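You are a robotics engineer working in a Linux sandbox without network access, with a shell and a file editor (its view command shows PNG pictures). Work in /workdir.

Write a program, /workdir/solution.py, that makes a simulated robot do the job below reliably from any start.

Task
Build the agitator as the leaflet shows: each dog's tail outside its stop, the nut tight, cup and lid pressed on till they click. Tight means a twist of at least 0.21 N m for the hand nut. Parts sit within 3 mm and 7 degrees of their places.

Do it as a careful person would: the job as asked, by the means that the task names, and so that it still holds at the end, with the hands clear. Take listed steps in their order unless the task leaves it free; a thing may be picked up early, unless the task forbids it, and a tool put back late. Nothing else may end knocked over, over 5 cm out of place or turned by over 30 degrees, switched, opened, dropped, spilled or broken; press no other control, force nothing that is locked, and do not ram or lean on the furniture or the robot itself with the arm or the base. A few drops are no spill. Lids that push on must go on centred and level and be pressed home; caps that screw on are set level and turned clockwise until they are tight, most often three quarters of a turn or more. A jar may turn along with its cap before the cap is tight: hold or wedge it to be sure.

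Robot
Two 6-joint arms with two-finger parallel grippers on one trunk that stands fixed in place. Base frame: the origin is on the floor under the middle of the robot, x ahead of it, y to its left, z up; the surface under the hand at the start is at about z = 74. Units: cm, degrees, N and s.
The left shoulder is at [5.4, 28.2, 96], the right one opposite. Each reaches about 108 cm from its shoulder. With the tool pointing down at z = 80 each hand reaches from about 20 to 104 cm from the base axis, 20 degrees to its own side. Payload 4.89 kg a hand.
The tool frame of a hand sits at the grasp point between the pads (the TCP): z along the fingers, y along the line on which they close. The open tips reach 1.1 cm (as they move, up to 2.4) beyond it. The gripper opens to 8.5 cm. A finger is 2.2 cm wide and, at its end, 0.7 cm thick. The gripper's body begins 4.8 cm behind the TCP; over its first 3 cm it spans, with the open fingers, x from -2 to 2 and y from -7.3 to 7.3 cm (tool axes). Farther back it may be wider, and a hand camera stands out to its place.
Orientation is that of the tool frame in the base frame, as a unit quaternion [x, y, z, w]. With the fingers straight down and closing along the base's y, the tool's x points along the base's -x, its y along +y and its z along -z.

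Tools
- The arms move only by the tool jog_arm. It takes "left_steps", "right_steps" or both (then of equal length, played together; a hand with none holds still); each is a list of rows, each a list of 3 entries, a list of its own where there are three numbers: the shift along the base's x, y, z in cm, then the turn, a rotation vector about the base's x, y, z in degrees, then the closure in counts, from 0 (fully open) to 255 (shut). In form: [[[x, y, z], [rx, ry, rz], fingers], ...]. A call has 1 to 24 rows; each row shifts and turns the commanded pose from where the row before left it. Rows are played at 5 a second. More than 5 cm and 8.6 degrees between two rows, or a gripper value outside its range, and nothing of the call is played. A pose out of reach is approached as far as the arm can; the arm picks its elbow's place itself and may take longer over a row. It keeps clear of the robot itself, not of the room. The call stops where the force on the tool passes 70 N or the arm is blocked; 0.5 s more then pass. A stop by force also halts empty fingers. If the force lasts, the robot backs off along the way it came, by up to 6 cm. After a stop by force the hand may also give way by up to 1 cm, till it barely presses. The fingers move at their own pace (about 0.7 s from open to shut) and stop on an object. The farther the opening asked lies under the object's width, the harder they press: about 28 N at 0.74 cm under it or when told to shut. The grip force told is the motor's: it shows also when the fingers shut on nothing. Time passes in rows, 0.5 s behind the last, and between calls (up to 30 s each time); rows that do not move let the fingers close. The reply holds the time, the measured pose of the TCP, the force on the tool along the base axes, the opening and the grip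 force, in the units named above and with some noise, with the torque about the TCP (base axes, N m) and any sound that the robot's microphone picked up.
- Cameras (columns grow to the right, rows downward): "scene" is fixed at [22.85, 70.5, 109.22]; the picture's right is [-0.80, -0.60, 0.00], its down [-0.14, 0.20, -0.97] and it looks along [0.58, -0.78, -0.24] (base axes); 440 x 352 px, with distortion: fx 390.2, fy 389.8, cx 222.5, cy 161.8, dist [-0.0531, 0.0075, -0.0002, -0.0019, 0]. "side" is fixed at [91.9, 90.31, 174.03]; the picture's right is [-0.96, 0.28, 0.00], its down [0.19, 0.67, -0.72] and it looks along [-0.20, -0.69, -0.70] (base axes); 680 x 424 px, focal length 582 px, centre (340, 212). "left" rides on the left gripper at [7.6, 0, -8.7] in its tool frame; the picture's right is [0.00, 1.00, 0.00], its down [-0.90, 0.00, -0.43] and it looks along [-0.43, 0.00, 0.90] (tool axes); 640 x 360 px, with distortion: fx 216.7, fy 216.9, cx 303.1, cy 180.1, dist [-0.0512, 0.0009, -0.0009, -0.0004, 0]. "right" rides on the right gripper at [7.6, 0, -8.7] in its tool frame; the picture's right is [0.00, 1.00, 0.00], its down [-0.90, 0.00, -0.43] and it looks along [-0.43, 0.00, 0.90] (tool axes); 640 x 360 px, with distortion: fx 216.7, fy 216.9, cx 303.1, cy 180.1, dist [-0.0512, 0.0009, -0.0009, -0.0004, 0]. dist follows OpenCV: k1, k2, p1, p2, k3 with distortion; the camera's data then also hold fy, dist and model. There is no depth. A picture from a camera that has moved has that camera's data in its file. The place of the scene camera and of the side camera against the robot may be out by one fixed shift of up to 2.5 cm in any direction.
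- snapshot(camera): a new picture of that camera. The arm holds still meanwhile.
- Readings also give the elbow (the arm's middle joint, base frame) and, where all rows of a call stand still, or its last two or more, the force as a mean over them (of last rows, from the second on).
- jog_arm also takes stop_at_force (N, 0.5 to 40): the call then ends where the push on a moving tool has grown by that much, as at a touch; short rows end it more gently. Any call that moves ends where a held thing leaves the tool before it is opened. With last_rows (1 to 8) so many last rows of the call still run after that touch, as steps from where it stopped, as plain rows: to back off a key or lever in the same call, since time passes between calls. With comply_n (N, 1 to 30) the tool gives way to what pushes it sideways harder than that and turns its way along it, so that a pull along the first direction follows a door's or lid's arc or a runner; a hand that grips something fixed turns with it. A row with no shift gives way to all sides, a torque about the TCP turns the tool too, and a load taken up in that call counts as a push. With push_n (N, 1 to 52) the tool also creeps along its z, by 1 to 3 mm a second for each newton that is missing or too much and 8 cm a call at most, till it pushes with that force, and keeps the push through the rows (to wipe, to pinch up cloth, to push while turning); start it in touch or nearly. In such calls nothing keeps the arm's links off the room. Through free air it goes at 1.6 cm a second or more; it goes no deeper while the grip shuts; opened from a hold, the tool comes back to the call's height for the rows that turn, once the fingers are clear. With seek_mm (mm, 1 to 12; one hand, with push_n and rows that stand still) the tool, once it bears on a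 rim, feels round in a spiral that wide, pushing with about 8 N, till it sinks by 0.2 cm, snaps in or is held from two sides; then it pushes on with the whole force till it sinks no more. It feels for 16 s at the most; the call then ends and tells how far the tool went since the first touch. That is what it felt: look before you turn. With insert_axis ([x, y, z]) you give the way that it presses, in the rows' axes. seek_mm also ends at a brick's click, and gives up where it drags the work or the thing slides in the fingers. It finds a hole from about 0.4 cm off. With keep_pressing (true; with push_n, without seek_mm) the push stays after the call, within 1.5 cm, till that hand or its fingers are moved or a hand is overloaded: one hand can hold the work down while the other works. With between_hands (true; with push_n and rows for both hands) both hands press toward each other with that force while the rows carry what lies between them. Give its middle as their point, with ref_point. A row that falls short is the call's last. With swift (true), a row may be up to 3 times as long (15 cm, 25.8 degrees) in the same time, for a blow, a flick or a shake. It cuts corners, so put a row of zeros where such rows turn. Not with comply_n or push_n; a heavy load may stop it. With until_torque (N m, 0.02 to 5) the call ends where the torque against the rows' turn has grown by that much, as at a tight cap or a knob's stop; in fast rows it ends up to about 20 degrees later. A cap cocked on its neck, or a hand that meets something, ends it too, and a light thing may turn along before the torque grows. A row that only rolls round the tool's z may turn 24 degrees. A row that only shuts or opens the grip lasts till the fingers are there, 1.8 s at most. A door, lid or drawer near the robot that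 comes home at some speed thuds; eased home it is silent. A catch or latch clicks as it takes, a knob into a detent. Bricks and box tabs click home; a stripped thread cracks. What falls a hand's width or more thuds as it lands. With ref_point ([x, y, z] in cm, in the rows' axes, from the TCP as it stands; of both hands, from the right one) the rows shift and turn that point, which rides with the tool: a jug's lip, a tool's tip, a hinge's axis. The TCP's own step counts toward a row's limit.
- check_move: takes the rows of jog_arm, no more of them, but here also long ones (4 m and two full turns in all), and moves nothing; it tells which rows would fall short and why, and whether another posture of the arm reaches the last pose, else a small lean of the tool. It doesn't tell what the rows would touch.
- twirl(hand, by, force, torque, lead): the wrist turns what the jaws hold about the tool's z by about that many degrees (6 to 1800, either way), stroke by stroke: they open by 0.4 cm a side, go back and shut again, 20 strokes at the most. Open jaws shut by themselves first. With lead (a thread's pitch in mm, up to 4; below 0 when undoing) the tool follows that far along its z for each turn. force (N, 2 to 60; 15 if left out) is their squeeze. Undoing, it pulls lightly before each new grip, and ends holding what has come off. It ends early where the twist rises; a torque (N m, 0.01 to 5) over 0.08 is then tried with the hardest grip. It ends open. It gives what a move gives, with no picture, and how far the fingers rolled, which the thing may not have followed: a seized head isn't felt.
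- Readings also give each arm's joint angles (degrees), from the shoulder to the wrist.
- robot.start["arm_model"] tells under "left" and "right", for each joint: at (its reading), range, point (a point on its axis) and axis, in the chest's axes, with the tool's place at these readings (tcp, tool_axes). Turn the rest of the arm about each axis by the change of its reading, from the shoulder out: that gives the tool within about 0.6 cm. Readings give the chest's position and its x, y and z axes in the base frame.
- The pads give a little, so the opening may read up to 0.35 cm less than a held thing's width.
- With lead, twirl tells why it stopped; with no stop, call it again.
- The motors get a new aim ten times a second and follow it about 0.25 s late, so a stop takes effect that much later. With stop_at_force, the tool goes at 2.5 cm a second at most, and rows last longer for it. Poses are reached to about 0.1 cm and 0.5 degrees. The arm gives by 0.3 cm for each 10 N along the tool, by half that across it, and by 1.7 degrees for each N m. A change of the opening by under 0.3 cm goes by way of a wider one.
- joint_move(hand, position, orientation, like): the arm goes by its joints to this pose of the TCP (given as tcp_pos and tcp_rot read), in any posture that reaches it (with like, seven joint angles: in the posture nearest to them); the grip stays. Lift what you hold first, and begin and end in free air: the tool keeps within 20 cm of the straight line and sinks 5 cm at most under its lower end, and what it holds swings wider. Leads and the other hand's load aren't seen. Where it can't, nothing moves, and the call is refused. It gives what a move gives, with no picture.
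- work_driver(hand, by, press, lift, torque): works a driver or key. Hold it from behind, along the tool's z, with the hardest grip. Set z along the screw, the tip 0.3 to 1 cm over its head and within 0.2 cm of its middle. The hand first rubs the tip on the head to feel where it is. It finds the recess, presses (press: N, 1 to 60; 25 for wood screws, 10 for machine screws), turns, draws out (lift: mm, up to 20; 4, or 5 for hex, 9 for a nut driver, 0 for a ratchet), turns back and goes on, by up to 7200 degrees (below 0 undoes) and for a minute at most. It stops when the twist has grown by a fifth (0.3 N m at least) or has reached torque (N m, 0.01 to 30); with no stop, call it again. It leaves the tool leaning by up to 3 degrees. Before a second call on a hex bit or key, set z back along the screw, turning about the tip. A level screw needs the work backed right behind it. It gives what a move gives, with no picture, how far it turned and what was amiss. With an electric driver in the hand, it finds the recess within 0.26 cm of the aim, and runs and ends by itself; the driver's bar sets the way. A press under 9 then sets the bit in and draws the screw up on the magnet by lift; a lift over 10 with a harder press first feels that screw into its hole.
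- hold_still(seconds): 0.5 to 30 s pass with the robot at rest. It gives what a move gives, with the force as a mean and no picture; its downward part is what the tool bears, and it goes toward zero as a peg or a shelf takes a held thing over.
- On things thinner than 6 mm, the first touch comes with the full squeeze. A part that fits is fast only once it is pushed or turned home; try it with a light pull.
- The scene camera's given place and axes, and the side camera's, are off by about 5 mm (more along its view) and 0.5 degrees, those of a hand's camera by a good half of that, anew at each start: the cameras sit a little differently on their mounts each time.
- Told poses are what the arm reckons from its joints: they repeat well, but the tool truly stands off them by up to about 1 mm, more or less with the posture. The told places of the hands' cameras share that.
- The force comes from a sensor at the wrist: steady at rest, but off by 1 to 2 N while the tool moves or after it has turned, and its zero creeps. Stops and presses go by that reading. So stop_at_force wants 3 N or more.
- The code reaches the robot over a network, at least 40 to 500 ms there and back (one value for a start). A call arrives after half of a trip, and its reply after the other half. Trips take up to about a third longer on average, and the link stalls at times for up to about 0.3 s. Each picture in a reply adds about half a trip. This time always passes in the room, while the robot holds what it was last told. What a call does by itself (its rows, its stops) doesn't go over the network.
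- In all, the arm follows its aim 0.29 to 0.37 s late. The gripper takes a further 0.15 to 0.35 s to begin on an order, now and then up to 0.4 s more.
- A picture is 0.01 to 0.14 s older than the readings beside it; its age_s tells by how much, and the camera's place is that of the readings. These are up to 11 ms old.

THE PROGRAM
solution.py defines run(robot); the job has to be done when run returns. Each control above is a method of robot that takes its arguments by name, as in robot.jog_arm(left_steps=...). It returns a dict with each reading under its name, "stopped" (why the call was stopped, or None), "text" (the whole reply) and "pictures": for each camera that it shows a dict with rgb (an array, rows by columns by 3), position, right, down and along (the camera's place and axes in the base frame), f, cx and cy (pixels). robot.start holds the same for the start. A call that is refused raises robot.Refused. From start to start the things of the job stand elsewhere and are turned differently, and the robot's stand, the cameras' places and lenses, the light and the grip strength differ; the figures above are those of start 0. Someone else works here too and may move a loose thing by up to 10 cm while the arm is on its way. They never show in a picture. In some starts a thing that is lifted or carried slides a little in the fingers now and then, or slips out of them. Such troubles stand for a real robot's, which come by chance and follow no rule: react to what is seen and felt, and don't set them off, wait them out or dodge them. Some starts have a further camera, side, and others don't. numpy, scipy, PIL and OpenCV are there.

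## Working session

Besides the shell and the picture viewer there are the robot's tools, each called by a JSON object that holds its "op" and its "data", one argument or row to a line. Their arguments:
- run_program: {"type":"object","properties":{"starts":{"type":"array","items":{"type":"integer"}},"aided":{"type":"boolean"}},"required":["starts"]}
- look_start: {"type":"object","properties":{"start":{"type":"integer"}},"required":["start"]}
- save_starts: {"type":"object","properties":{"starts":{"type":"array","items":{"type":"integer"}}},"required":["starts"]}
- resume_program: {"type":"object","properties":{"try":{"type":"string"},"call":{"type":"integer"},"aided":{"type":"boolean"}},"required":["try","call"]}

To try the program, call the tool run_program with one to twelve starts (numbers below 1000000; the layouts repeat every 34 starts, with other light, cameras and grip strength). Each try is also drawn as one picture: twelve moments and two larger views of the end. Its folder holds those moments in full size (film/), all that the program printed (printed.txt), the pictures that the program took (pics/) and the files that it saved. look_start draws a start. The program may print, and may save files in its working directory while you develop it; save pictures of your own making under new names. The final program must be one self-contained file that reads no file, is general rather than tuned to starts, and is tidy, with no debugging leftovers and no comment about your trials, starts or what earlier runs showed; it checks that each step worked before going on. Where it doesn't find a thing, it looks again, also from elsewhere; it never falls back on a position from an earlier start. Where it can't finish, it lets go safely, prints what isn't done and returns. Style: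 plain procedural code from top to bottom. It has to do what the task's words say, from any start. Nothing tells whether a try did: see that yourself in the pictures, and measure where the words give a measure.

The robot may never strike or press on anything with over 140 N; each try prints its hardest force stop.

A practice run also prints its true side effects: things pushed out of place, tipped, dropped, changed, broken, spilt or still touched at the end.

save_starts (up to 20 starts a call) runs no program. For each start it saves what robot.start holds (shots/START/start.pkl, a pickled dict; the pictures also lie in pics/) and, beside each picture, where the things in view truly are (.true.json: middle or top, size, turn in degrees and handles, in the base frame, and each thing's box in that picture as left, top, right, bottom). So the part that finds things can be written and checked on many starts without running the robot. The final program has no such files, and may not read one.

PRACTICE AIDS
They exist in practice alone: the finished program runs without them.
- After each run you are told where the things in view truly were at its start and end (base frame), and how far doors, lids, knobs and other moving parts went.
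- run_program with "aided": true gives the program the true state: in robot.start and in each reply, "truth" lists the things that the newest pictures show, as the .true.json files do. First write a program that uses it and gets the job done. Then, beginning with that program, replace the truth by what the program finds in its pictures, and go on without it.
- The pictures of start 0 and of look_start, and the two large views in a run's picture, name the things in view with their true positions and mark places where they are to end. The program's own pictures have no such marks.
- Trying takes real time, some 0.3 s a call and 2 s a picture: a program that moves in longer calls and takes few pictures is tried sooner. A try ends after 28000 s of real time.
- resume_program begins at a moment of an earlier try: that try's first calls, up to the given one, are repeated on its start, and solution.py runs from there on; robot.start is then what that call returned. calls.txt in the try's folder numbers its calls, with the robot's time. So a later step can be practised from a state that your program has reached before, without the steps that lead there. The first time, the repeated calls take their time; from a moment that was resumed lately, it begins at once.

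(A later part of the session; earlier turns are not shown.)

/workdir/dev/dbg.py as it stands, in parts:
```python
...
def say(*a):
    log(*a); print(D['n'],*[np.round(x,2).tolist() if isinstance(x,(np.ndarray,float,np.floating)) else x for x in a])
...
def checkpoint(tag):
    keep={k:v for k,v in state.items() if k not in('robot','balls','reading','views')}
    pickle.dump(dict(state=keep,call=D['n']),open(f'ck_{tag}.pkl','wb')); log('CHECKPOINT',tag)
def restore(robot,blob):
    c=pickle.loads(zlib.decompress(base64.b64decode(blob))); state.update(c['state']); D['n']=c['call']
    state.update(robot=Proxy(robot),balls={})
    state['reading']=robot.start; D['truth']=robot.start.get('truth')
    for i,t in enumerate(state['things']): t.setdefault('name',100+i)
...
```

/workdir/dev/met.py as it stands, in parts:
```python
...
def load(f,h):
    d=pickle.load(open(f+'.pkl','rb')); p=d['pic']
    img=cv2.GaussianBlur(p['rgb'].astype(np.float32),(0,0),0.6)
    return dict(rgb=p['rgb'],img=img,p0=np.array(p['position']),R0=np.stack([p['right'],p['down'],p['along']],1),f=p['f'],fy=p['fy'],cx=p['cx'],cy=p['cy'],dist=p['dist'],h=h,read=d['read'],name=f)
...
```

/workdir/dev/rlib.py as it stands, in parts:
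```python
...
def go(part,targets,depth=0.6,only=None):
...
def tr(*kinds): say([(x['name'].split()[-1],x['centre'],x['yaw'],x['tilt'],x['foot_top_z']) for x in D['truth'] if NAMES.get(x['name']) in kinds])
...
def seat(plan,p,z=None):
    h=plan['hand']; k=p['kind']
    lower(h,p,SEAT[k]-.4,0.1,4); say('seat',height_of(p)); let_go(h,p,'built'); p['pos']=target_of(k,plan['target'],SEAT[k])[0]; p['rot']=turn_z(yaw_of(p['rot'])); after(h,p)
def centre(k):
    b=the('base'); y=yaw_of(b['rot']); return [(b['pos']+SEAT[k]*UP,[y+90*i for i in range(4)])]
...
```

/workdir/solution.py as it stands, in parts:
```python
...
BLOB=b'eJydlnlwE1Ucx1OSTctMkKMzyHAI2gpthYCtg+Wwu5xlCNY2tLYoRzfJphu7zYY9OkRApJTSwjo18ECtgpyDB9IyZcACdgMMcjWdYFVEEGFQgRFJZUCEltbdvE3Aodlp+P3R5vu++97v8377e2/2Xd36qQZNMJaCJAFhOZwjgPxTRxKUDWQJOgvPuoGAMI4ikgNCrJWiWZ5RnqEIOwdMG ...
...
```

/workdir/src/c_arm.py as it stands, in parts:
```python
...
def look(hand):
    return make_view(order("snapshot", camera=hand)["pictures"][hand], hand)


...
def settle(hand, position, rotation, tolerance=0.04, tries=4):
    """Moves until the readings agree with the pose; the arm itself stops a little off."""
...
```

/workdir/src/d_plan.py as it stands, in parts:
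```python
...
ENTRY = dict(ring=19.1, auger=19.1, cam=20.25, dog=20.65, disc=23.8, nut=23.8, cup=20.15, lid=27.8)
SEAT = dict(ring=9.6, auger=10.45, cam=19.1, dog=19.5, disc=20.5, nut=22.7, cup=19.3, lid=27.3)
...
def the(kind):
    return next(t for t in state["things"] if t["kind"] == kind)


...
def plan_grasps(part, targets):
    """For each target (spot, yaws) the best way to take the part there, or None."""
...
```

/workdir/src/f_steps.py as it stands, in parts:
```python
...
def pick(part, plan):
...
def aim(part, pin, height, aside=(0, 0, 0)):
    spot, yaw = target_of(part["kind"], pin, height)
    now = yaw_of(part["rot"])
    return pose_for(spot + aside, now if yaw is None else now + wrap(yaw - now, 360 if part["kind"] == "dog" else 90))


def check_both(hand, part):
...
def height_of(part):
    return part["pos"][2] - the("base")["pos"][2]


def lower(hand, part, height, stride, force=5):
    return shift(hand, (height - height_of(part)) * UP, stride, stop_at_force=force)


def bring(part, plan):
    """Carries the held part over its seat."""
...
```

```bash
cd /workdir && cat src/c_arm.py src/d_plan.py
```

```text
# ---------------------------------------------------------------- the arms

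def read_arm(start, hand):
    """The lengths of an arm, from the robot's own model."""
    model, chest = start["arm_model"][hand], np.array(start["chest axes"])
    points = start["chest position"] + np.array(model["point"] + [model["tcp"]]) @ chest
    axes = np.array(model["axis"]) @ chest
    knuckle = (points[6] - points[5]) @ axes[5]
    wrist = points[5] + knuckle * axes[5]
    span = sum(np.linalg.norm(np.cross(points[b] - points[a], axes[1])) for a, b in ((1, 3), (3, 4)))
    return dict(root=points[0], span=span, offset=(wrist - points[0]) @ axes[1], knuckle=abs(knuckle),
                tool=np.linalg.norm(points[7] - wrist))


def posture(hand, position, rotation):
    """For a tool pose: the reach to spare (cm), the wrist's roll (degrees) and the wrist's joints."""
    arm = state["arms"][hand]
    wrist = position - arm["tool"] * rotation[:, 2]
    distance = max(flat_distance(wrist, arm["root"]), 20.0)
    side = turn_z(bearing(wrist - arm["root"]) - np.degrees(np.arcsin(arm["offset"] / distance)))[:, 1]
    out = np.cross(rotation[:, 2], side)
    out /= np.linalg.norm(out)
    knuckle = wrist - arm["knuckle"] * out
    bend = knuckle - arm["offset"] * side
    roll = bearing([-out @ rotation[:, 0], -out @ rotation[:, 1]])
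    return arm["span"] - np.linalg.norm(bend - arm["root"]), roll, np.array([wrist, knuckle, bend])


def spare_reach(hand, position, rotation):
    spare, roll, _ = posture(hand, position, rotation)
    return spare if abs(roll) < 160 else -1.0


def outward(hand, position):
    return bearing(position - state["arms"][hand]["root"])


def tool_pose(hand):
    reading = state["reading"]
    return np.array(reading[hand + "_tcp_pos"], float), Rotation.from_quat(reading[hand + "_tcp_rot"]).as_matrix()


def opening(hand):
    return state["reading"][hand + "_gripper_width"]


def order(name, **arguments):
    """Gives the robot an order and keeps its readings; a held part rides with the tool."""
    reply = getattr(state["robot"], name)(**arguments)
    if "left_tcp_pos" in reply:
        state["reading"] = reply
    if state["held"]:
        hand, part, offset, rotation = state["held"]
        position, axes = tool_pose(hand)
        part["pos"], part["rot"] = position + axes @ offset, axes @ rotation
    return reply


def note_held(hand, part):
    position, axes = tool_pose(hand)
    state["held"] = (hand, part, (part["pos"] - position) @ axes, axes.T @ part["rot"])
    part["place"] = "hand"


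def look(hand):
    return make_view(order("snapshot", camera=hand)["pictures"][hand], hand)


def play(hand, steps, **options):
    """Plays steps (shift, turn); returns why they were stopped, or None."""
    rows = [[np.round(shift, 4).tolist(), np.round(spin, 4).tolist(), state["closure"][hand]] for shift, spin in steps]
    for first in range(0, len(rows), 24):
        stopped = order("jog_arm", **{hand + "_steps": rows[first:first + 24]}, **options)["stopped"]
        if stopped:
            return stopped
    return None


def move(hand, poses, stride=4.0, **options):
    """Goes through the poses in straight lines, turning the way that the wrist's range allows."""
    def heading_and_tilt(position, rotation):
        heading = outward(hand, position) + wrap(yaw_of(rotation @ FLIP) - outward(hand, position))
        return heading, turn_z(-heading) @ rotation @ FLIP

    steps = []
    for (p0, r0), (p1, r1) in zip([tool_pose(hand)] + poses, poses):
        (h0, t0), (h1, t1) = heading_and_tilt(p0, r0), heading_and_tilt(p1, r1)
        tilt = turn_vector(t0.T @ t1)
        count = int(max(np.linalg.norm(p1 - p0) / stride, (abs(h1 - h0) + np.linalg.norm(tilt)) / 8.2)) + 1
        rotations = [turn_z(h0 + s * (h1 - h0)) @ t0 @ turn(s * tilt) for s in np.linspace(0, 1, count + 1)]
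        steps += [((p1 - p0) / count, turn_vector(b @ a.T)) for a, b in zip(rotations, rotations[1:])]
    return play(hand, steps, **options)


def move_freely(hand, poses, stride=4.0):
    stopped = move(hand, poses, stride)
    if stopped:
        raise Trouble(stopped)


def shift(hand, vector, stride=4.0, **options):
    count = int(np.linalg.norm(vector) / stride) + 1
    return play(hand, [(np.array(vector) / count, np.zeros(3))] * count, **options)


def settle(hand, position, rotation, tolerance=0.04, tries=4):
    """Moves until the readings agree with the pose; the arm itself stops a little off."""
    for attempt in range(tries):
        now, axes = tool_pose(hand)
        if flat_distance(now, position) < tolerance and abs(now[2] - position[2]) < 0.15 \
                and np.linalg.norm(turn_vector(rotation @ axes.T)) < 0.8:
            return
        gain = 0.7 if attempt else 1.0
        move_freely(hand, [(now + gain * (position - now), turn(gain * turn_vector(rotation @ axes.T)) @ axes)], 2.0)


def set_opening(hand, width):
    state["closure"][hand] = int(np.clip(round((8.52 - width) / 0.0335), 0, 255))
    play(hand, [(np.zeros(3), np.zeros(3))] * 2)


def travel_height(rotation):
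    """The TCP's height at which the fingers and what they hold pass over everything."""
    top = max([state["board"] + 24.5] + [t["pos"][2] + 10.5 for t in state["things"]
                                         if t["kind"] == "cup" and t["place"] == "built"])
    hang = 3.0 if not state["held"] else max(3.0, -(rotation @ state["held"][2])[2])
    return top + 1.0 + hang


def travel(hand, position, rotation):
    """Goes up, across and down to a pose, after the other hand has made room."""
    other = HANDS[hand == "left"]
    if state["busy"] == other:
        park(other)
    state["busy"] = hand
    now, axes = tool_pose(hand)
    height = max(travel_height(rotation), travel_height(axes))
    poses = [(np.array([*now[:2], height]), axes)] if now[2] < height - 0.5 else []
    if position[2] < height - 0.5:
        poses.append((np.array([*position[:2], height]), rotation))
    move_freely(hand, poses + [(position, rotation)])


def park(hand):
    """Lifts a hand and takes it aside, away from the base."""
    state["busy"] = hand
    aside = outward(hand, state["middle"]) + (30 if hand == "left" else -30)
    position = state["arms"][hand]["root"] + 54 * turn_z(aside)[:, 0]
    position[2] = state["board"] + 36
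    travel(hand, position, tool_rotation(aside, 0))
    state["busy"] = None


# ---------------------------------------------------------------- room for the gripper

def gripper_balls(width):
    """Balls (x, y, z, radius) in the tool's frame that stand for the gripper and its camera."""
    key = round(width, 1)
    if key not in state["balls"]:
        balls = [(7.6, y, -8.9, 2.0) for y in (-0.6, 0.6)] + [(5.0, 0, -10.0, 1.8), (0, 0, -11, 4.2), (0, 0, -16, 4.5)]
        balls += [(-4.0, y, z, 1.5) for y in (-1, 1) for z in (-7.3, -9.7)]
        balls += [(x, y, -5.7, 0.9) for x in (-2, -1, 0, 1, 2) for y in (-2, -1, 0, 1, 2)]
        for corners, half in gripper_pieces(key):
            outline = polyline(np.vstack([corners, corners[:1]]), 0.7)[0]
            balls += [(x, y, z, 0) for y, z in np.unique(outline, axis=0) for x in np.linspace(-half, half, int(half * 2) + 3)]
        state["balls"][key] = np.array(balls)
    return state["balls"][key]


def placed_balls(hand, position, rotation, width):
    balls = gripper_balls(width)
    centres = np.vstack([position + balls[:, :3] @ rotation.T, posture(hand, position, rotation)[2]])
    return centres, np.append(balls[:, 3], [6.5] * 3)


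def clearance(hand, position, rotation, width, things):
    """The least gap between the hand, come down from above to this pose, and the things."""
    centres, radii = placed_balls(hand, position, rotation, width)
    least = (centres[:, 2] - radii)[radii > 0].min() - state["board"] - 0.5
    for thing in things:
        if flat_distance(thing["pos"], position) > (60 if thing["kind"] in ("base", "leaflet") else 20):
            continue
        x, y, z = ((centres - thing["pos"]) @ thing["rot"]).T
        if thing["kind"] == "leaflet":
            slope = (abs(x - 9.65) - 9.65) * 0.94 + z * 0.342
            least = min(least, (np.maximum.reduce([slope, abs(y) - 21, z - 26.5]) - radii).min())
        for cx, cy, inner, outer, _, top in SHAPES[thing["kind"]]["solids"] + SHAPES[thing["kind"]].get("bulk", []):
            radial = np.hypot(x - cx, y - cy)
            beside = np.maximum(radial - outer, inner - radial) if inner else radial - outer
            least = min(least, (np.maximum(beside, z - top) - radii).min())
    return least


# ---------------------------------------------------------------- choosing a grasp

# low: height of the pads' lowest corner on the part; gap: how much wider the fingers open for it;
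# ways: (tool heading against the part's own, None for any; part's offset ahead and sideways; width)
GRIPS = {
    "ring": dict(low=0.12, gap=1.6, ways=[(None, 0, 0, 5.76)]),
    "auger": dict(low=8.65, gap=1.6, ways=[(None, 0, side * 4.15, 0.5) for side in (1, -1)]),
    "cam": dict(low=0.6, gap=0.6, ways=[(90 * k, 0, 0, 2.1) for k in range(4)]),
    "dog": dict(low=1.1, gap=1.2, ways=[(180 * k + off, 0, 0, 1.2) for k in (0, 1) for off in (0, -12, 12)]
                + [(90 * side, 0, side * 0.59, 2.38) for side in (1, -1)]),
    "disc": dict(low=1.12, gap=1.6, ways=[(None, 0, 0, 2.56)]),
    "nut": dict(low=0.15, gap=1.6, ways=[(None, 0, 0, 2.76)]),
    "cup": dict(low=6.2, gap=2.0, ways=[(None, 0, side * 4.53, 0.44) for side in (1, -1)]),
    "lid": dict(low=1.05, gap=1.6, ways=[(None, 0, 0, 2.6)]),
}
# heights over the board of each part's underside: where it first meets its seat, and where it ends
ENTRY = dict(ring=19.1, auger=19.1, cam=20.25, dog=20.65, disc=23.8, nut=23.8, cup=20.15, lid=27.8)
SEAT = dict(ring=9.6, auger=10.45, cam=19.1, dog=19.5, disc=20.5, nut=22.7, cup=19.3, lid=27.3)
LEANS = (0, 5, 10, 15, 20, 25, 30, 35, 40, -10, -20, -30)
LET_GO = 0.55


def standing(kind=None, but=None):
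    return [t for t in state["things"] if t["place"] in ("table", "built") and t is not but and kind in (None, t["kind"])]


def the(kind):
    return next(t for t in state["things"] if t["kind"] == kind)


def grasp_pose(kind, way, lean, spot, heading):
    """The tool's pose for holding a part that stands upright at a spot."""
    _, ahead, aside, width = way
    rotation = tool_rotation(heading, lean)
    across = np.clip(0.03 * lean, -0.8, 0.8)
    touch = spot + turn_z(heading) @ [-ahead, -aside, GRIPS[kind]["low"] + (1.1 - abs(across)) * np.sin(np.radians(abs(lean)))]
    return touch - rotation @ [across, 0, fingertip(width)], rotation


def pose_cost(hand, pose, rise, width, things, room):
    """How awkward a pose is that the hand comes down to from so much higher; None if it is impossible."""
    position, rotation = pose
    spare = min(spare_reach(hand, position + lift * UP, rotation) for lift in (0, rise))
    if spare < 0.8:
        return None
    gap = clearance(hand, position, rotation, width, things) if things else room
    if gap < 0.25 * room:
        return None
    roll = abs(posture(hand, position, rotation)[1])
    return 4 * max(0, 5 - spare) + 40 * max(0, 1 - gap / room) + 0.03 * roll + 0.2 * max(0, roll - 130)


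def best_heading(hand, kind, way, lean, spot, yaws, picking, things):
    """The least awkward heading, and its cost, for holding a part at a spot with one of these yaws."""
    grip = GRIPS[kind]
    headings = outward(hand, spot) + np.arange(-150, 151, 15) if way[0] is None else np.add(yaws, way[0])
    rise = state["board"] + (35.5 if kind == "lid" and the("cup")["place"] == "built" else 25.5) - spot[2]
    options = []
    for heading in headings:
        cost = pose_cost(hand, grasp_pose(kind, way, lean, spot, heading), max(rise, 1.0),
                         way[3] + (grip["gap"] if picking else LET_GO), things, 1.2 if picking else 0.3)
        if cost is not None:
            options.append((cost, heading))
    return min(options, default=None)


def plan_grasps(part, targets):
    """For each target (spot, yaws) the best way to take the part there, or None."""
    kind, plans = part["kind"], [None] * len(targets)
    others = standing(but=part)
    for hand in HANDS:
        for way in GRIPS[kind]["ways"]:
            for lean in LEANS:
                effort = 0.3 * abs(lean) + 0.03 * max(0, abs(lean) - 20) ** 2 + (15 if kind == "dog" and way[2] else 0)
                effort += 0.3 * abs(wrap(way[0] or 0, 90))
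                if all(plan and plan["cost"] < effort for plan in plans):
                    continue
                pick = best_heading(hand, kind, way, lean, part["pos"], [yaw_of(part["rot"])], True, others)
                for k, (spot, yaws) in enumerate(targets if pick else []):
                    put = best_heading(hand, kind, way, lean, spot, yaws, False, others)
                    if put and (not plans[k] or effort + pick[0] + put[0] < plans[k]["cost"]):
                        plans[k] = dict(cost=effort + pick[0] + put[0], hand=hand, way=way, lean=lean,
                                        pick=pick[1], put=put[1], target=k)
    return plans
```

```bash
cd /workdir && cat src/f_steps.py
```

```text
# ---------------------------------------------------------------- taking and placing a part

ON_BOARD = (0.5, 0.5, 0.02, 0, 0, 5)
IN_HAND = (0.2, 0.2, 0.04, 1.5, 1.5, 3)
NEARBY = level_grid(0.6, 0.06)


def assembly():
    return [the("base")] + [t for t in state["things"] if t["place"] == "built" and t["kind"] != "base"]


def pick(part, plan):
    hand, kind, way, lean = plan["hand"], part["kind"], plan["way"], plan["lean"]

    def grasp():
        heading = plan["pick"] if way[0] is None else yaw_of(part["rot"]) + way[0]
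        return grasp_pose(kind, way, lean, part["pos"], heading)

    state["closure"][hand] = int((8.52 - way[3] - GRIPS[kind]["gap"]) / 0.0335)
    position, rotation = grasp()
    travel(hand, position + 6 * UP, rotation)
    views = [look(hand)]
    if follow(views[0], [part], NEARBY, ON_BOARD) < 0.3:
        raise Trouble(f"the {kind} is not where it was")
    position, rotation = grasp()
    move_freely(hand, [(position + 2.2 * UP, rotation)])
    views.append(look(hand))
    fit(views, [[part]], (0.5, 0.5, 0.1, 0, 0, 5), (2, 1.5))
    if agreement(views[1], [part])[0] < 0.25:
        raise Trouble(f"the {kind} is not where it was")
    position, rotation = grasp()
    settle(hand, position + 2.2 * UP, rotation, 0.07, 2)
    shift(hand, (position[2] - tool_pose(hand)[0][2]) * UP, 0.3, stop_at_force=6)
    if tool_pose(hand)[0][2] > position[2] + 0.3:
        raise Trouble(f"the fingers met something over the {kind}")
    set_opening(hand, -1)
    if abs(opening(hand) - way[3]) > 0.3:
        raise Trouble(f"the fingers did not get the {kind}")
    now, axes = tool_pose(hand)
    part["pos"] += ((now - grasp()[0]) @ axes[:, 1]) * axes[:, 1]
    if way[0] is not None and way[0] % 90 == 0:
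        part["rot"] = turn_z(yaw_of(axes @ FLIP) - way[0])
    part["grip"] = (now + (fingertip(way[3]) - 0.4) * axes[:, 2] - part["pos"]) @ part["rot"]
    note_held(hand, part)
    shift(hand, 1.0 * UP, 0.5)
    watch_held(look(hand))


def watch_held(view):
    hand, part = state["held"][:2]
    axes = tool_pose(hand)[1]
    slips = np.random.default_rng(0).normal(size=(2500, 6)) * (0.12, 0.03, 0.08, 1.0, 2.5, 3.0)
    seen = follow(view, [part], np.hstack([slips[:, :3] @ axes.T, slips[:, 3:] @ axes.T]), IN_HAND, 3)
    note_held(hand, part)
    return seen


def pose_for(spot, yaw):
    """The tool's pose that stands the held part upright at a spot."""
    _, _, offset, rotation = state["held"]
    axes = turn_z(yaw) @ rotation.T
    return spot - axes @ offset, axes


def target_of(kind, pin, height):
    """Where a part belongs, at a height over the board, and the yaw that it needs (None for any)."""
    base = the("base")
    if kind == "dog":
        cam = the("cam")
        spot, yaw = cam["pos"] + cam["rot"] @ PINS[pin], yaw_of(cam["rot"]) + 90 * pin + TAIL_ANGLE
    else:
        spot, yaw = base["pos"], yaw_of(base["rot"]) if kind == "cam" else None
    return np.array([*spot[:2], base["pos"][2] + height]), yaw


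def aim(part, pin, height, aside=(0, 0, 0)):
    spot, yaw = target_of(part["kind"], pin, height)
    now = yaw_of(part["rot"])
    return pose_for(spot + aside, now if yaw is None else now + wrap(yaw - now, 360 if part["kind"] == "dog" else 90))


def check_both(hand, part):
    view = look(hand)
    if follow(view, assembly(), NEARBY, (0.5, 0.5, 0.1, 0, 0, 2)) < 0.25:
        raise Trouble("the base is not where it was")
    if part["kind"] == "dog":
        fit([view], [[the("cam")]], (0.05, 0.05, 0.03, 0, 0, 2), (2, 1.5, 1.5))
    watch_held(view)


def height_of(part):
    return part["pos"][2] - the("base")["pos"][2]


def lower(hand, part, height, stride, force=5):
    return shift(hand, (height - height_of(part)) * UP, stride, stop_at_force=force)


def bring(part, plan):
    """Carries the held part over its seat."""
    hand, kind, pin = plan["hand"], part["kind"], plan["target"]
    spot = target_of(kind, pin, max(ENTRY[kind], 23.8) + 1.5)[0]
    axes = tool_pose(hand)[1]
    travel(hand, *pose_for(spot, yaw_of(part["rot"]) + plan["put"] - yaw_of(axes @ FLIP)))
    check_both(hand, part)
    move_freely(hand, [aim(part, pin, height_of(part))], 1.0)
    if lower(hand, part, ENTRY[kind] + 0.5, 0.5, 6):
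        raise Trouble(f"the {kind} met something on its way down")


def insert(part, plan, depth):
    """Lowers the held part into its seat; where it stands on the edge, it tries again a little aside."""
    hand, kind, pin = plan["hand"], part["kind"], plan["target"]
    for attempt in range(14):
        if attempt % 3 == 0:
            check_both(hand, part)
        aside = 0.05 * np.sqrt(max(0, attempt - 1)) * turn_z(137.5 * attempt)[:, 0]
        settle(hand, *aim(part, pin, ENTRY[kind] + 0.4, aside), 0.04 if kind == "dog" else 0.06)
        if not lower(hand, part, ENTRY[kind] - depth, 0.1, 4) or height_of(part) < ENTRY[kind] - 0.6 * depth:
            return
        shift(hand, (ENTRY[kind] + 0.4 - height_of(part)) * UP)
    raise Trouble(f"the {kind} does not go on")


def let_go(hand, part, place):
    state["held"] = None
    part["place"] = place
    set_opening(hand, opening(hand) + LET_GO)


def mount(part, targets):
    kind = part["kind"]
    plan = min((p for p in plan_grasps(part, targets) if p), key=lambda p: p["cost"])
    hand = plan["hand"]
    pick(part, plan)
    bring(part, plan)
    insert(part, plan, 0.6)
```

```bash
cd /workdir && cat dev/build.py dev/dbg.py dev/rlib.py dev/r1.py dev/draw.py dev/vl.py dev/off.py
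```

```text
# build.py [main.py [checkpoint.pkl]] : without arguments the clean program
import sys,glob,base64,zlib,pickle
s=''.join(open(f).read() for f in sorted(glob.glob('/workdir/src/*.py')))
if len(sys.argv)>1:
    s+='\n\n'+open('/workdir/dev/draw.py').read()+open('/workdir/dev/dbg.py').read()
    if len(sys.argv)>2:
        b=open(sys.argv[2],'rb').read(); s+=f'\nBLOB={base64.b64encode(zlib.compress(b))!r}\n'; print('resume at call',pickle.loads(b)['call'])
    s+=open(sys.argv[1]).read()
open('/workdir/solution.py','w').write(s); compile(s,'solution.py','exec'); print(len(s.splitlines()),'lines')


# ================= practice hooks (never part of the final program)
import pickle, time, base64, zlib
LOG=open('log.txt','w'); D=dict(n=0,pic=0,truth=None,t0=time.time(),ims=[])
def log(*a):
    t=state.get('reading',{}).get('time_s',0)
    LOG.write(f"[{D['n']:3d} {t:6.1f}] "+' '.join(str(np.round(x,2).tolist()) if isinstance(x,(np.ndarray,float,np.floating)) else str(x) for x in a)+'\n'); LOG.flush()
def say(*a):
    log(*a); print(D['n'],*[np.round(x,2).tolist() if isinstance(x,(np.ndarray,float,np.floating)) else x for x in a])
class Proxy:
    def __init__(s,r): s.r=r; s.start=r.start; s.Refused=r.Refused
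    def __getattr__(s,name):
        def f(**k):
            r=getattr(s.r,name)(**k); D['n']+=1
            if r.get('truth'): D['truth']=r['truth']
            h=k.get('hand') or ('left' if 'left_steps' in k else 'right' if 'right_steps' in k else None)
            if h and h+'_tcp_pos' in r:
                rows=k.get(h+'_steps'); opts={a:b for a,b in k.items() if not a.endswith('steps')}
                d=np.sum([x[0] for x in rows],0) if rows else ''; a=np.sum([x[1] for x in rows],0) if rows else ''
                extra={a:b for a,b in r.items() if not a.startswith(('left','right','chest','time_s','stopped','text','pictures','truth'))}
                state['reading']=r
                log('  ',name,h[0],len(rows or []),d,np.round(a,1) if rows else '',rows[-1][2] if rows else '',opts or '','->',r[h+'_tcp_pos'],'F',r[h+'_wrist_force'],'T',r[h+'_ft_torque'],'w',r[h+'_gripper_width'],r[h+'_gripper_force'],('STOP '+r['stopped']) if r['stopped'] else '',extra or '')
                if name!='jog_arm' or 'seek_mm' in k: log(r['text'])
            return r
        return f
def true_pose(t):
    c=[from_truth(x) for x in D['truth'] or [] if NAMES.get(x['name'])==t['kind']]
    if not c: return None
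    return min(c,key=lambda x:np.linalg.norm(x['pos']-t['pos']))
def vs_truth(t):
    x=true_pose(t)
    return '' if x is None else f" err {np.round(t['pos']-x['pos'],2).tolist()} {wrap(yaw_of(t['rot'])-yaw_of(x['rot']),360 if t['kind']=='dog' else 90):.1f} tilt {x['tilt']}"
_look=look
def look(hand):
    v=_look(hand); D['pic']+=1; v['id']=f"{D['pic']:03d}"
    keep={k:state[k] for k in('things','camera_error','board') if k in state}
    pickle.dump(dict(pic=v['lens'],hand=hand,tool=v['tool'],width=v['width'],state=keep,truth=D['truth'],call=D['n']),open(f"v{v['id']}.pkl",'wb'))
    log('look',v['id'],hand,'noise',v['noise'],'mount',(v['pos']-v['tool'][0])@v['tool'][1])
    return v
def report(views,groups,before):
    for g,(p,r) in zip(groups,before):
        t=g[0]; log('fit',views[-1].get('id'),t['kind'],t['place'],'by',t['pos']-p,np.round(turn_vector(t['rot']@r.T),1),'at',t['pos'],np.round(turn_vector(t['rot']@turn_z(-yaw_of(t['rot'])))[:2],1),round(yaw_of(t['rot']),1),'agree',np.array(agreement(views[-1],g)),vs_truth(t))
    v=views[-1]; v.setdefault('groups',[]); v['groups']+=[g for g in groups if not any(g[0] is x[0] for x in v['groups'])]
    if 'id' in v: cv2.imwrite(f"o{v['id']}.jpg",draw_view(v,v['groups'],sc=2,text=v['id']),[1,90])
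_fit=fit; _follow=follow
def fit(views,groups,freedom,*a,**k):
    before=[(g[0]['pos'].copy(),g[0]['rot'].copy()) for g in groups]; _fit(views,groups,freedom,*a,**k)
    if not D.get('quiet'): report(views,groups,before)
def follow(view,group,*a,**k):
    before=[(group[0]['pos'].copy(),group[0]['rot'].copy())]; q=D.get('quiet'); D['quiet']=1; r=_follow(view,group,*a,**k); D['quiet']=q
    if not q: report([view],[group],before)
    return r
def checkpoint(tag):
    keep={k:v for k,v in state.items() if k not in('robot','balls','reading','views')}
    pickle.dump(dict(state=keep,call=D['n']),open(f'ck_{tag}.pkl','wb')); log('CHECKPOINT',tag)
def restore(robot,blob):
    c=pickle.loads(zlib.decompress(base64.b64decode(blob))); state.update(c['state']); D['n']=c['call']
    state.update(robot=Proxy(robot),balls={})
    state['reading']=robot.start; D['truth']=robot.start.get('truth')
    for i,t in enumerate(state['things']): t.setdefault('name',100+i)
def truth_start(robot):
    D['truth']=robot.start['truth']
    state.update(robot=Proxy(robot),reading=robot.start,held=None,busy=None,balls={},closure=dict(left=0,right=0),board=74.9,
        camera_error={h:np.zeros(6) for h in HANDS},arms={h:read_arm(robot.start,h) for h in HANDS})
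    state['things']=[x for x in map(from_truth,D['truth']) if x and x['kind']!='leaflet']
    b=the('base'); y=yaw_of(b['rot'])+90; state['middle']=b['pos'].copy()
    state['things'].append(new_thing('leaflet',b['pos']+turn_z(y)@[15.5,-22.5,0],y))
    for h in HANDS: park(h)
    for h,side in zip(HANDS,(1,-1)):
        views=[]
        for (f,s),hd,lean in [((-4,14),0,0),((-6,30),20,-15),((-8,22),-70,20),((-6,22),80,15),((-8,8),-10,30),((-12,20),140,0)]:
            p=b['pos']+turn_z(y)@[f,side*s,29]; travel(h,p,tool_rotation(outward(h,p)+side*hd,lean)); views.append(look(h))
        groups=[[t] for t in state['things'] if t['kind']!='leaflet']
        D['quiet']=1
        fit(views,groups,(0,)*6,(6,4,3),(.4,.4,.4,.5,.5,.5)); D['quiet']=0
        fit(views,groups,(.2,.2,0,0,0,2),(3,2,1.5,1.5),(.4,.4,.4,.5,.5,.5)); say(h,state['camera_error'][h])
    checkpoint('cal')
import itertools
def go(part,targets,depth=0.6,only=None):
    for k in range(3):
        plans=plan_grasps(part,targets); plan=min((p for p in plans if p and only in(None,p['target'])),key=lambda p:p['cost']); say(part['kind'],{a:b if not isinstance(b,float) else round(float(b),1) for a,b in plan.items()})
        try: pick(part,plan); break
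        except Trouble as e:
            say('TROUBLE',e); shift(plan['hand'],12*UP); look(plan['hand'])
            c=[from_truth(x) for x in D['truth'] if NAMES.get(x['name'])==part['kind']]
            c=[x for x in c if all(flat_distance(x['pos'],t['pos'])>1 for t in standing(part['kind'],part))]
            x=min(c,key=lambda x:flat_distance(x['pos'],part['pos'])); part.update(pos=x['pos'],rot=x['rot'])
    bring(part,plan); checkpoint(part['kind']+str(only or '')+'_over'); insert(part,plan,depth); say('inserted',height_of(part)); return plan
def tr(*kinds): say([(x['name'].split()[-1],x['centre'],x['yaw'],x['tilt'],x['foot_top_z']) for x in D['truth'] if NAMES.get(x['name']) in kinds])
def after(h,part):
    shift(h,5*UP); v=look(h); fit([v],[assembly()],ON_BOARD); fit([v],[[part]],(.1,.1,.1,0,0,5)); tr('base',part['kind'])
def seat(plan,p,z=None):
    h=plan['hand']; k=p['kind']
    lower(h,p,SEAT[k]-.4,0.1,4); say('seat',height_of(p)); let_go(h,p,'built'); p['pos']=target_of(k,plan['target'],SEAT[k])[0]; p['rot']=turn_z(yaw_of(p['rot'])); after(h,p)
def centre(k):
    b=the('base'); y=yaw_of(b['rot']); return [(b['pos']+SEAT[k]*UP,[y+90*i for i in range(4)])]
def dogs():
    used=[]
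    for n in range(4-len([d for d in standing('dog') if d['place']=='built'])):
        tg=[(s,[y]) for s,y in (target_of('dog',i,SEAT['dog']) for i in range(4))]
        free=[i for i in range(4) if all(flat_distance(d['pos'],tg[i][0])>1 for d in standing('dog'))]
        ds=[d for d in standing('dog') if d['place']=='table']; P=[plan_grasps(d,tg) for d in ds]
        best=min(itertools.permutations(free),key=lambda q:sum(P[i][j]['cost'] if P[i][j] else 1000 for i,j in enumerate(q)))
        i=int(np.argmax([P[i][j]['cost'] if P[i][j] else -1 for i,j in enumerate(best)]))
        plan=go(ds[i],tg,0.5,best[i]); seat(plan,ds[i]); checkpoint(f'dog{4-len(free)}')
def go(part,targets,depth=0.6):
    plans=plan_grasps(part,targets); plan=min((p for p in plans if p),key=lambda p:p['cost']); say(part['kind'],plan)
    pick(part,plan); bring(part,plan); checkpoint(part['kind']+'_over'); insert(part,plan,depth); say('inserted',height_of(part)); return plan
def after(h,part):
    shift(h,6*UP); v=look(h); fit([v],[assembly()],ON_BOARD); say([ (x['name'],x['centre'],x['yaw'],x['tilt'],x['foot_top_z']) for x in D['truth'] if NAMES.get(x['name']) in('base',part['kind'])])
def run(robot):
    truth_start(robot)
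    b=the('base'); y=yaw_of(b['rot']); ys=[y+90*k for k in range(4)]
    p=the('ring'); plan=go(p,[(b['pos']+17.5*UP,ys)]); h=plan['hand']
    pos,R=tool_pose(h); d=0
    while clearance(h,pos-(d+.2)*UP,R,6.4,[b])>0.4: d+=.2
    say('lower',d); lower(h,p,height_of(p)-d,0.4); let_go(h,p,'built'); p['pos']=b['pos']+SEAT['ring']*UP; p['rot']=np.eye(3); after(h,p); checkpoint('ring')
    p=the('auger'); plan=go(p,[(b['pos']+SEAT['auger']*UP,ys)]); h=plan['hand']
    lower(h,p,SEAT['auger']+.6,0.3,6); lower(h,p,SEAT['auger']-.4,0.1,4); say('seat',height_of(p)); let_go(h,p,'built'); p['pos']=b['pos']+SEAT['auger']*UP; p['rot']=np.eye(3); after(h,p); checkpoint('auger')
    p=the('cam'); plan=go(p,[(b['pos']+SEAT['cam']*UP,ys)]); h=plan['hand']
    lower(h,p,SEAT['cam']-.4,0.1,4); say('seat',height_of(p)); let_go(h,p,'built'); p['pos']=b['pos']+SEAT['cam']*UP; p['rot']=turn_z(yaw_of(p['rot'])); after(h,p); checkpoint('cam')
def draw_view(view,groups,half=None,sc=3,mask=True,text=''):
    img=view['lens']['rgb'][:,:,::-1].astype(np.float32)
    us=[project(view,visible_edges(view,g)[0]) for g in groups]
    allu=np.vstack(us+[np.zeros((0,2))])
    x0,y0,w,h=0,0,640,360
    if half and len(allu):
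        c=(allu.max(0)+allu.min(0))/2; x0=int(np.clip(c[0]-half,0,640-2*half)); y0=int(np.clip(c[1]-half,0,360-2*half)); w=h=2*half
    elif half: w=h=2*half
    img=img[y0:y0+h,x0:x0+w]; img=(255*np.clip(img/np.percentile(img,99.5),0,1)**.7).astype(np.uint8)
    img=cv2.resize(img,None,fx=sc,fy=sc,interpolation=cv2.INTER_CUBIC)
    if mask:
        m=cv2.resize(view['free'][y0:y0+h,x0:x0+w].astype(np.uint8),None,fx=sc,fy=sc,interpolation=cv2.INTER_NEAREST)
        cv2.drawContours(img,cv2.findContours(m,cv2.RETR_LIST,cv2.CHAIN_APPROX_SIMPLE)[0],-1,(0,160,160),1)
    for k,u in enumerate(us):
        for a in (u-[x0,y0]+.5)*sc-.5: cv2.circle(img,(int(round(a[0])),int(round(a[1]))),1,[(0,0,255),(0,255,0),(255,0,255)][k%3],-1)
    cv2.putText(img,text,(3,14),0,0.5,(0,255,255),1)
    return img
def tile(ims,cols,out):
    ims=list(ims)
    while len(ims)%cols: ims.append(ims[0]*0)
    cv2.imwrite(out,np.vstack([np.hstack(ims[r:r+cols]) for r in range(0,len(ims),cols)]))
NAMES={'agitator base':'base','thrust ring':'ring','auger':'auger','dog cam':'cam','drive dog':'dog','retainer disc':'disc','hand nut':'nut','softener cup':'cup','cup lid':'lid','leaflet':'leaflet'}
def from_truth(t):
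    k=NAMES.get(t['name'])
    if not k: return None
    p=np.array([*t['centre'][:2],t['foot_top_z'][0]]); y=t['yaw']
    if k=='dog': p=p+turn_z(y)@[-.17,-.57,0]; y+=67
    if k=='leaflet': y+=90; p=p+turn_z(y)@[-9.65,0,0]
    return dict(new_thing(k,p,y),tilt=t['tilt'])
# loads saved views for offline work
import sys; sys.path.insert(0,'/workdir/dev')
from off import *
G=load_src(); exec(open('/workdir/dev/draw.py').read(),G); globals().update(G)
def VL(run,i,setstate=True):
    d=pickle.load(open(glob.glob(f'/workdir/runs/{run:03d}_*')[0]+f'/v{i:03d}.pkl','rb'))
    if setstate:
        state.update(d['state'])
        for k,t in enumerate(state['things']): t.setdefault('name',100+k)
    h=d['hand']; state['reading']={h+'_tcp_pos':d['tool'][0],h+'_tcp_rot':Rotation.from_matrix(d['tool'][1]).as_quat(),h+'_gripper_width':d['width']}
    v=make_view(d['pic'],h); v['truth']=d['truth']; v['id']=f'{run}/{i}'; return v
def desc(t): return f"{t['kind']} {t['pos'].round(2)} tilt {turn_vector(t['rot']@turn_z(-yaw_of(t['rot'])))[:2].round(1)} yaw {yaw_of(t['rot']):.1f}"
# offline helpers: loads the source pieces
import sys,pickle,glob,json,os,time
def load_src(*names):
    g={}
    for n in sorted(glob.glob('/workdir/src/*.py')):
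        if names and os.path.basename(n)[0] not in names: continue
        exec(compile(open(n).read(),n,'exec'),g)
    return g
```

View /workdir/start0/pics/000_side.png

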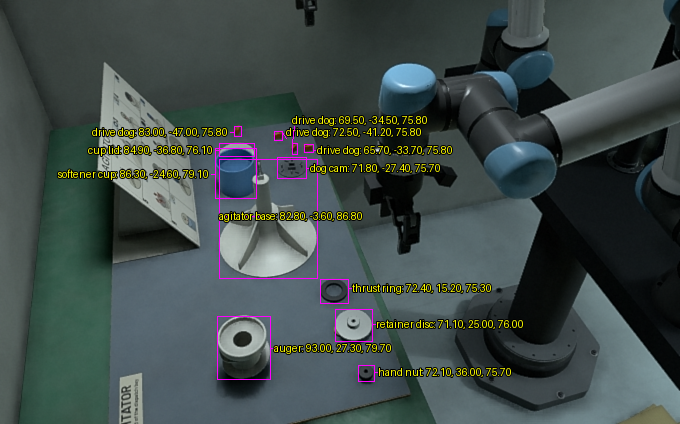

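```bash
cd /workdir && ls runs runs/010_start0 | head -80; cat dev/r.py | tail -8; python - <<'E'
import json
for x in json.load(open('shots/0/pics/000_side.true.json')) if True else []:
    print(x)
E
```

```text
runs:
002_start1
004_start0
005_start0
006_start0
007_start0
008_start3
009_start0
010_start0

runs/010_start0:
calls.txt
ck_auger.pkl
ck_auger_over.pkl
ck_cam.pkl
ck_cam_over.pkl
ck_dog0.pkl
ck_dog1.pkl
ck_dog1_over.pkl
ck_dog2.pkl
ck_dog2_over.pkl
ck_dog3.pkl
ck_dog3_over.pkl
ck_dog_over.pkl
film
film.png
log.txt
o001.jpg
o002.jpg
o003.jpg
o004.jpg
o005.jpg
o006.jpg
o007.jpg
o008.jpg
o010.jpg
o011.jpg
o012.jpg
o013.jpg
o014.jpg
o015.jpg
o016.jpg
o017.jpg
o018.jpg
o019.jpg
o020.jpg
o021.jpg
o022.jpg
o023.jpg
o024.jpg
o025.jpg
o026.jpg
o027.jpg
o028.jpg
o029.jpg
o030.jpg
o031.jpg
o032.jpg
o033.jpg
o034.jpg
o035.jpg
o036.jpg
o037.jpg
o038.jpg
o039.jpg
o040.jpg
pics
printed.txt
solution.py
v001.pkl
v002.pkl
v003.pkl
v004.pkl
v005.pkl
v006.pkl
v007.pkl
v008.pkl
v009.pkl
v010.pkl
v011.pkl
        best=min(itertools.permutations(free),key=lambda q:sum(P[i][j]['cost'] if P[i][j] else 1000 for i,j in enumerate(q)))
        i=int(np.argmax([P[i][j]['cost'] if P[i][j] else -1 for i,j in enumerate(best)]))
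        plan=go(ds[i],tg,0.5,best[i]); seat(plan,ds[i]); checkpoint(f'dog{4-len(free)}')
def run(robot):
    restore(robot,BLOB)
    p=the('auger'); plan=go(p,centre('auger')); lower(plan['hand'],p,SEAT['auger']+.6,0.3,6); seat(plan,p); checkpoint('auger')
    p=the('cam'); plan=go(p,centre('cam')); seat(plan,p); checkpoint('cam')
    dogs()
time_s
things
```

```bash
cd /workdir && cat dev/rlib.py - > dev/r.py <<'E'
def run(robot):
    restore(robot,BLOB)
    tr('base','cam','dog','disc','nut')
    p=the('disc'); plan=go(p,centre('disc')); h=plan['hand']
    lower(h,p,SEAT['disc']+.7,0.2,4); say(height_of(p)); seat(plan,p); tr('dog','cam'); checkpoint('disc')
    p=the('nut'); tg=centre('nut'); plan=min((q for q in plan_grasps(p,tg) if q),key=lambda q:q['cost']); say(plan); h=plan['hand']
    pick(p,plan); bring(p,plan); check_both(h,p); settle(h,*aim(p,0,ENTRY['nut']+.4)); checkpoint('nut_over')
    say(lower(h,p,22.0,0.1,4),height_of(p)); look(h); tr('nut','disc','base'); checkpoint('nut_touch')
E
python dev/build.py dev/r.py runs/010_start0/ck_dog3.pkl
```

```text
resume at call 195
958 lines
```

{"op": "resume_program", "data": {
  "try": "010_start0",
  "call": 195,
  "aided": true
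}}

```text
start 0: the program ran to its end; ended at 392 s after 37 calls; force stops 0; side effects: agit nut is still touched; picture: runs/011_start0/film.png
truly, at the start (base frame, cm): agitator base middle [82.8, -3.6, 86.8], turned -92.0 degrees; thrust ring middle [72.4, 15.2, 75.3], turned -92.0 degrees; auger middle [93.0, 27.3, 79.7], turned -91.0 degrees; dog cam middle [71.8, -27.4, 75.7], turned 166.0 degrees; drive dog middle [65.7, -33.7, 75.8], turned 94.0 degrees; drive dog middle [72.5, -41.2, 75.8], turned -54.0 degrees; drive dog middle [69.5, -34.5, 75.8], turned -10.0 degrees; drive dog middle [83.0, -47.0, 75.8], turned 165.0 degrees; retainer disc middle [71.1, 25.0, 76.0], turned 134.0 degrees; hand nut middle [72.1, 36.0, 75.7], turned 169.0 degrees; softener cup middle [86.3, -24.6, 79.1], turned 174.0 degrees; cup lid middle [84.9, -36.8, 76.1], turned 0.0 degrees
truly, at the end (base frame, cm): agitator base middle [82.8, -3.6, 86.8], turned -92.0 degrees; thrust ring middle [82.8, -3.6, 84.8], turned -105.0 degrees; auger middle [82.8, -3.6, 90.1], turned -111.0 degrees; dog cam middle [82.9, -3.6, 94.7], turned 178.0 degrees; drive dog middle [80.1, -4.1, 95.2], turned 180.0 degrees; drive dog middle [82.4, -0.9, 95.2], turned 88.0 degrees; drive dog middle [85.6, -3.1, 95.2], turned -3.0 degrees; drive dog middle [83.4, -6.4, 95.2], turned -92.0 degrees; retainer disc middle [82.8, -3.6, 96.4], turned 119.0 degrees; hand nut middle [82.3, -3.5, 99.4], turned 143.0 degrees; softener cup middle [86.3, -24.6, 79.1], turned 174.0 degrees; cup lid middle [84.9, -36.8, 76.1], turned 0.0 degrees; agitator kit board middle [90.8, -3.8, 74.9], turned -92.0 degrees; leaflet middle [107.3, -26.8, 88.2], turned -92.0 degrees
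195 [('base', [82.8, -3.6, 86.8], -92.0, 0, [74.9, 98.7]), ('cam', [82.9, -3.6, 94.7], 178.0, 0, [93.9, 95.5]), ('dog', [80.1, -4.1, 95.2], 180.0, 0, [94.3, 96.1]), ('dog', [82.4, -0.9, 95.2], 88.0, 0, [94.3, 96.1]), ('dog', [85.6, -3.1, 95.2], -3.0, 0, [94.3, 96.1]), ('dog', [83.4, -6.4, 95.2], -92.0, 0, [94.3, 96.1]), ('disc', [71.1, 25.0, 76.0], 134.0, 0, [74.9, 77.1]), ('nut', [72.1, 36.0, 75.7], 169.0, 0, [74.9, 76.5])]
195 disc {'cost': 6.3, 'hand': 'left', 'way': (None, 0, 0, 2.56), 'lean': 20, 'pick': 0.3, 'put': -15.7, 'target': 0}
211 inserted 23.18
212 21.16
213 seat 20.45
216 [('base', [82.8, -3.6, 86.8], -92.0, 0, [74.9, 98.7]), ('disc', [82.8, -3.6, 96.4], 119.0, 0, [95.3, 97.5])]
216 [('cam', [82.9, -3.6, 94.7], 178.0, 0, [93.9, 95.5]), ('dog', [80.1, -4.1, 95.2], 180.0, 0, [94.3, 96.1]), ('dog', [82.4, -0.9, 95.2], 88.0, 0, [94.3, 96.1]), ('dog', [85.6, -3.1, 95.2], -3.0, 0, [94.3, 96.1]), ('dog', [83.4, -6.4, 95.2], -92.0, 0, [94.3, 96.1])]
216 {'cost': 6.30721420386174, 'hand': 'left', 'way': (None, 0, 0, 2.76), 'lean': 20, 'pick': np.float64(9.858061026728691), 'put': np.float64(-15.668916244673593), 'target': 0}
231 stopped in row 10 (left hand): the force on the tool changed by as much as was asked; the commanded pose now lies on the row's line, as far along as the tool got 23.68
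232 [('base', [82.8, -3.6, 86.8], -92.0, 0, [74.9, 98.7]), ('disc', [82.8, -3.6, 96.4], 119.0, 0, [95.3, 97.5]), ('nut', [82.3, -3.5, 99.4], 143.0, 8, [98.4, 100.4])]
```

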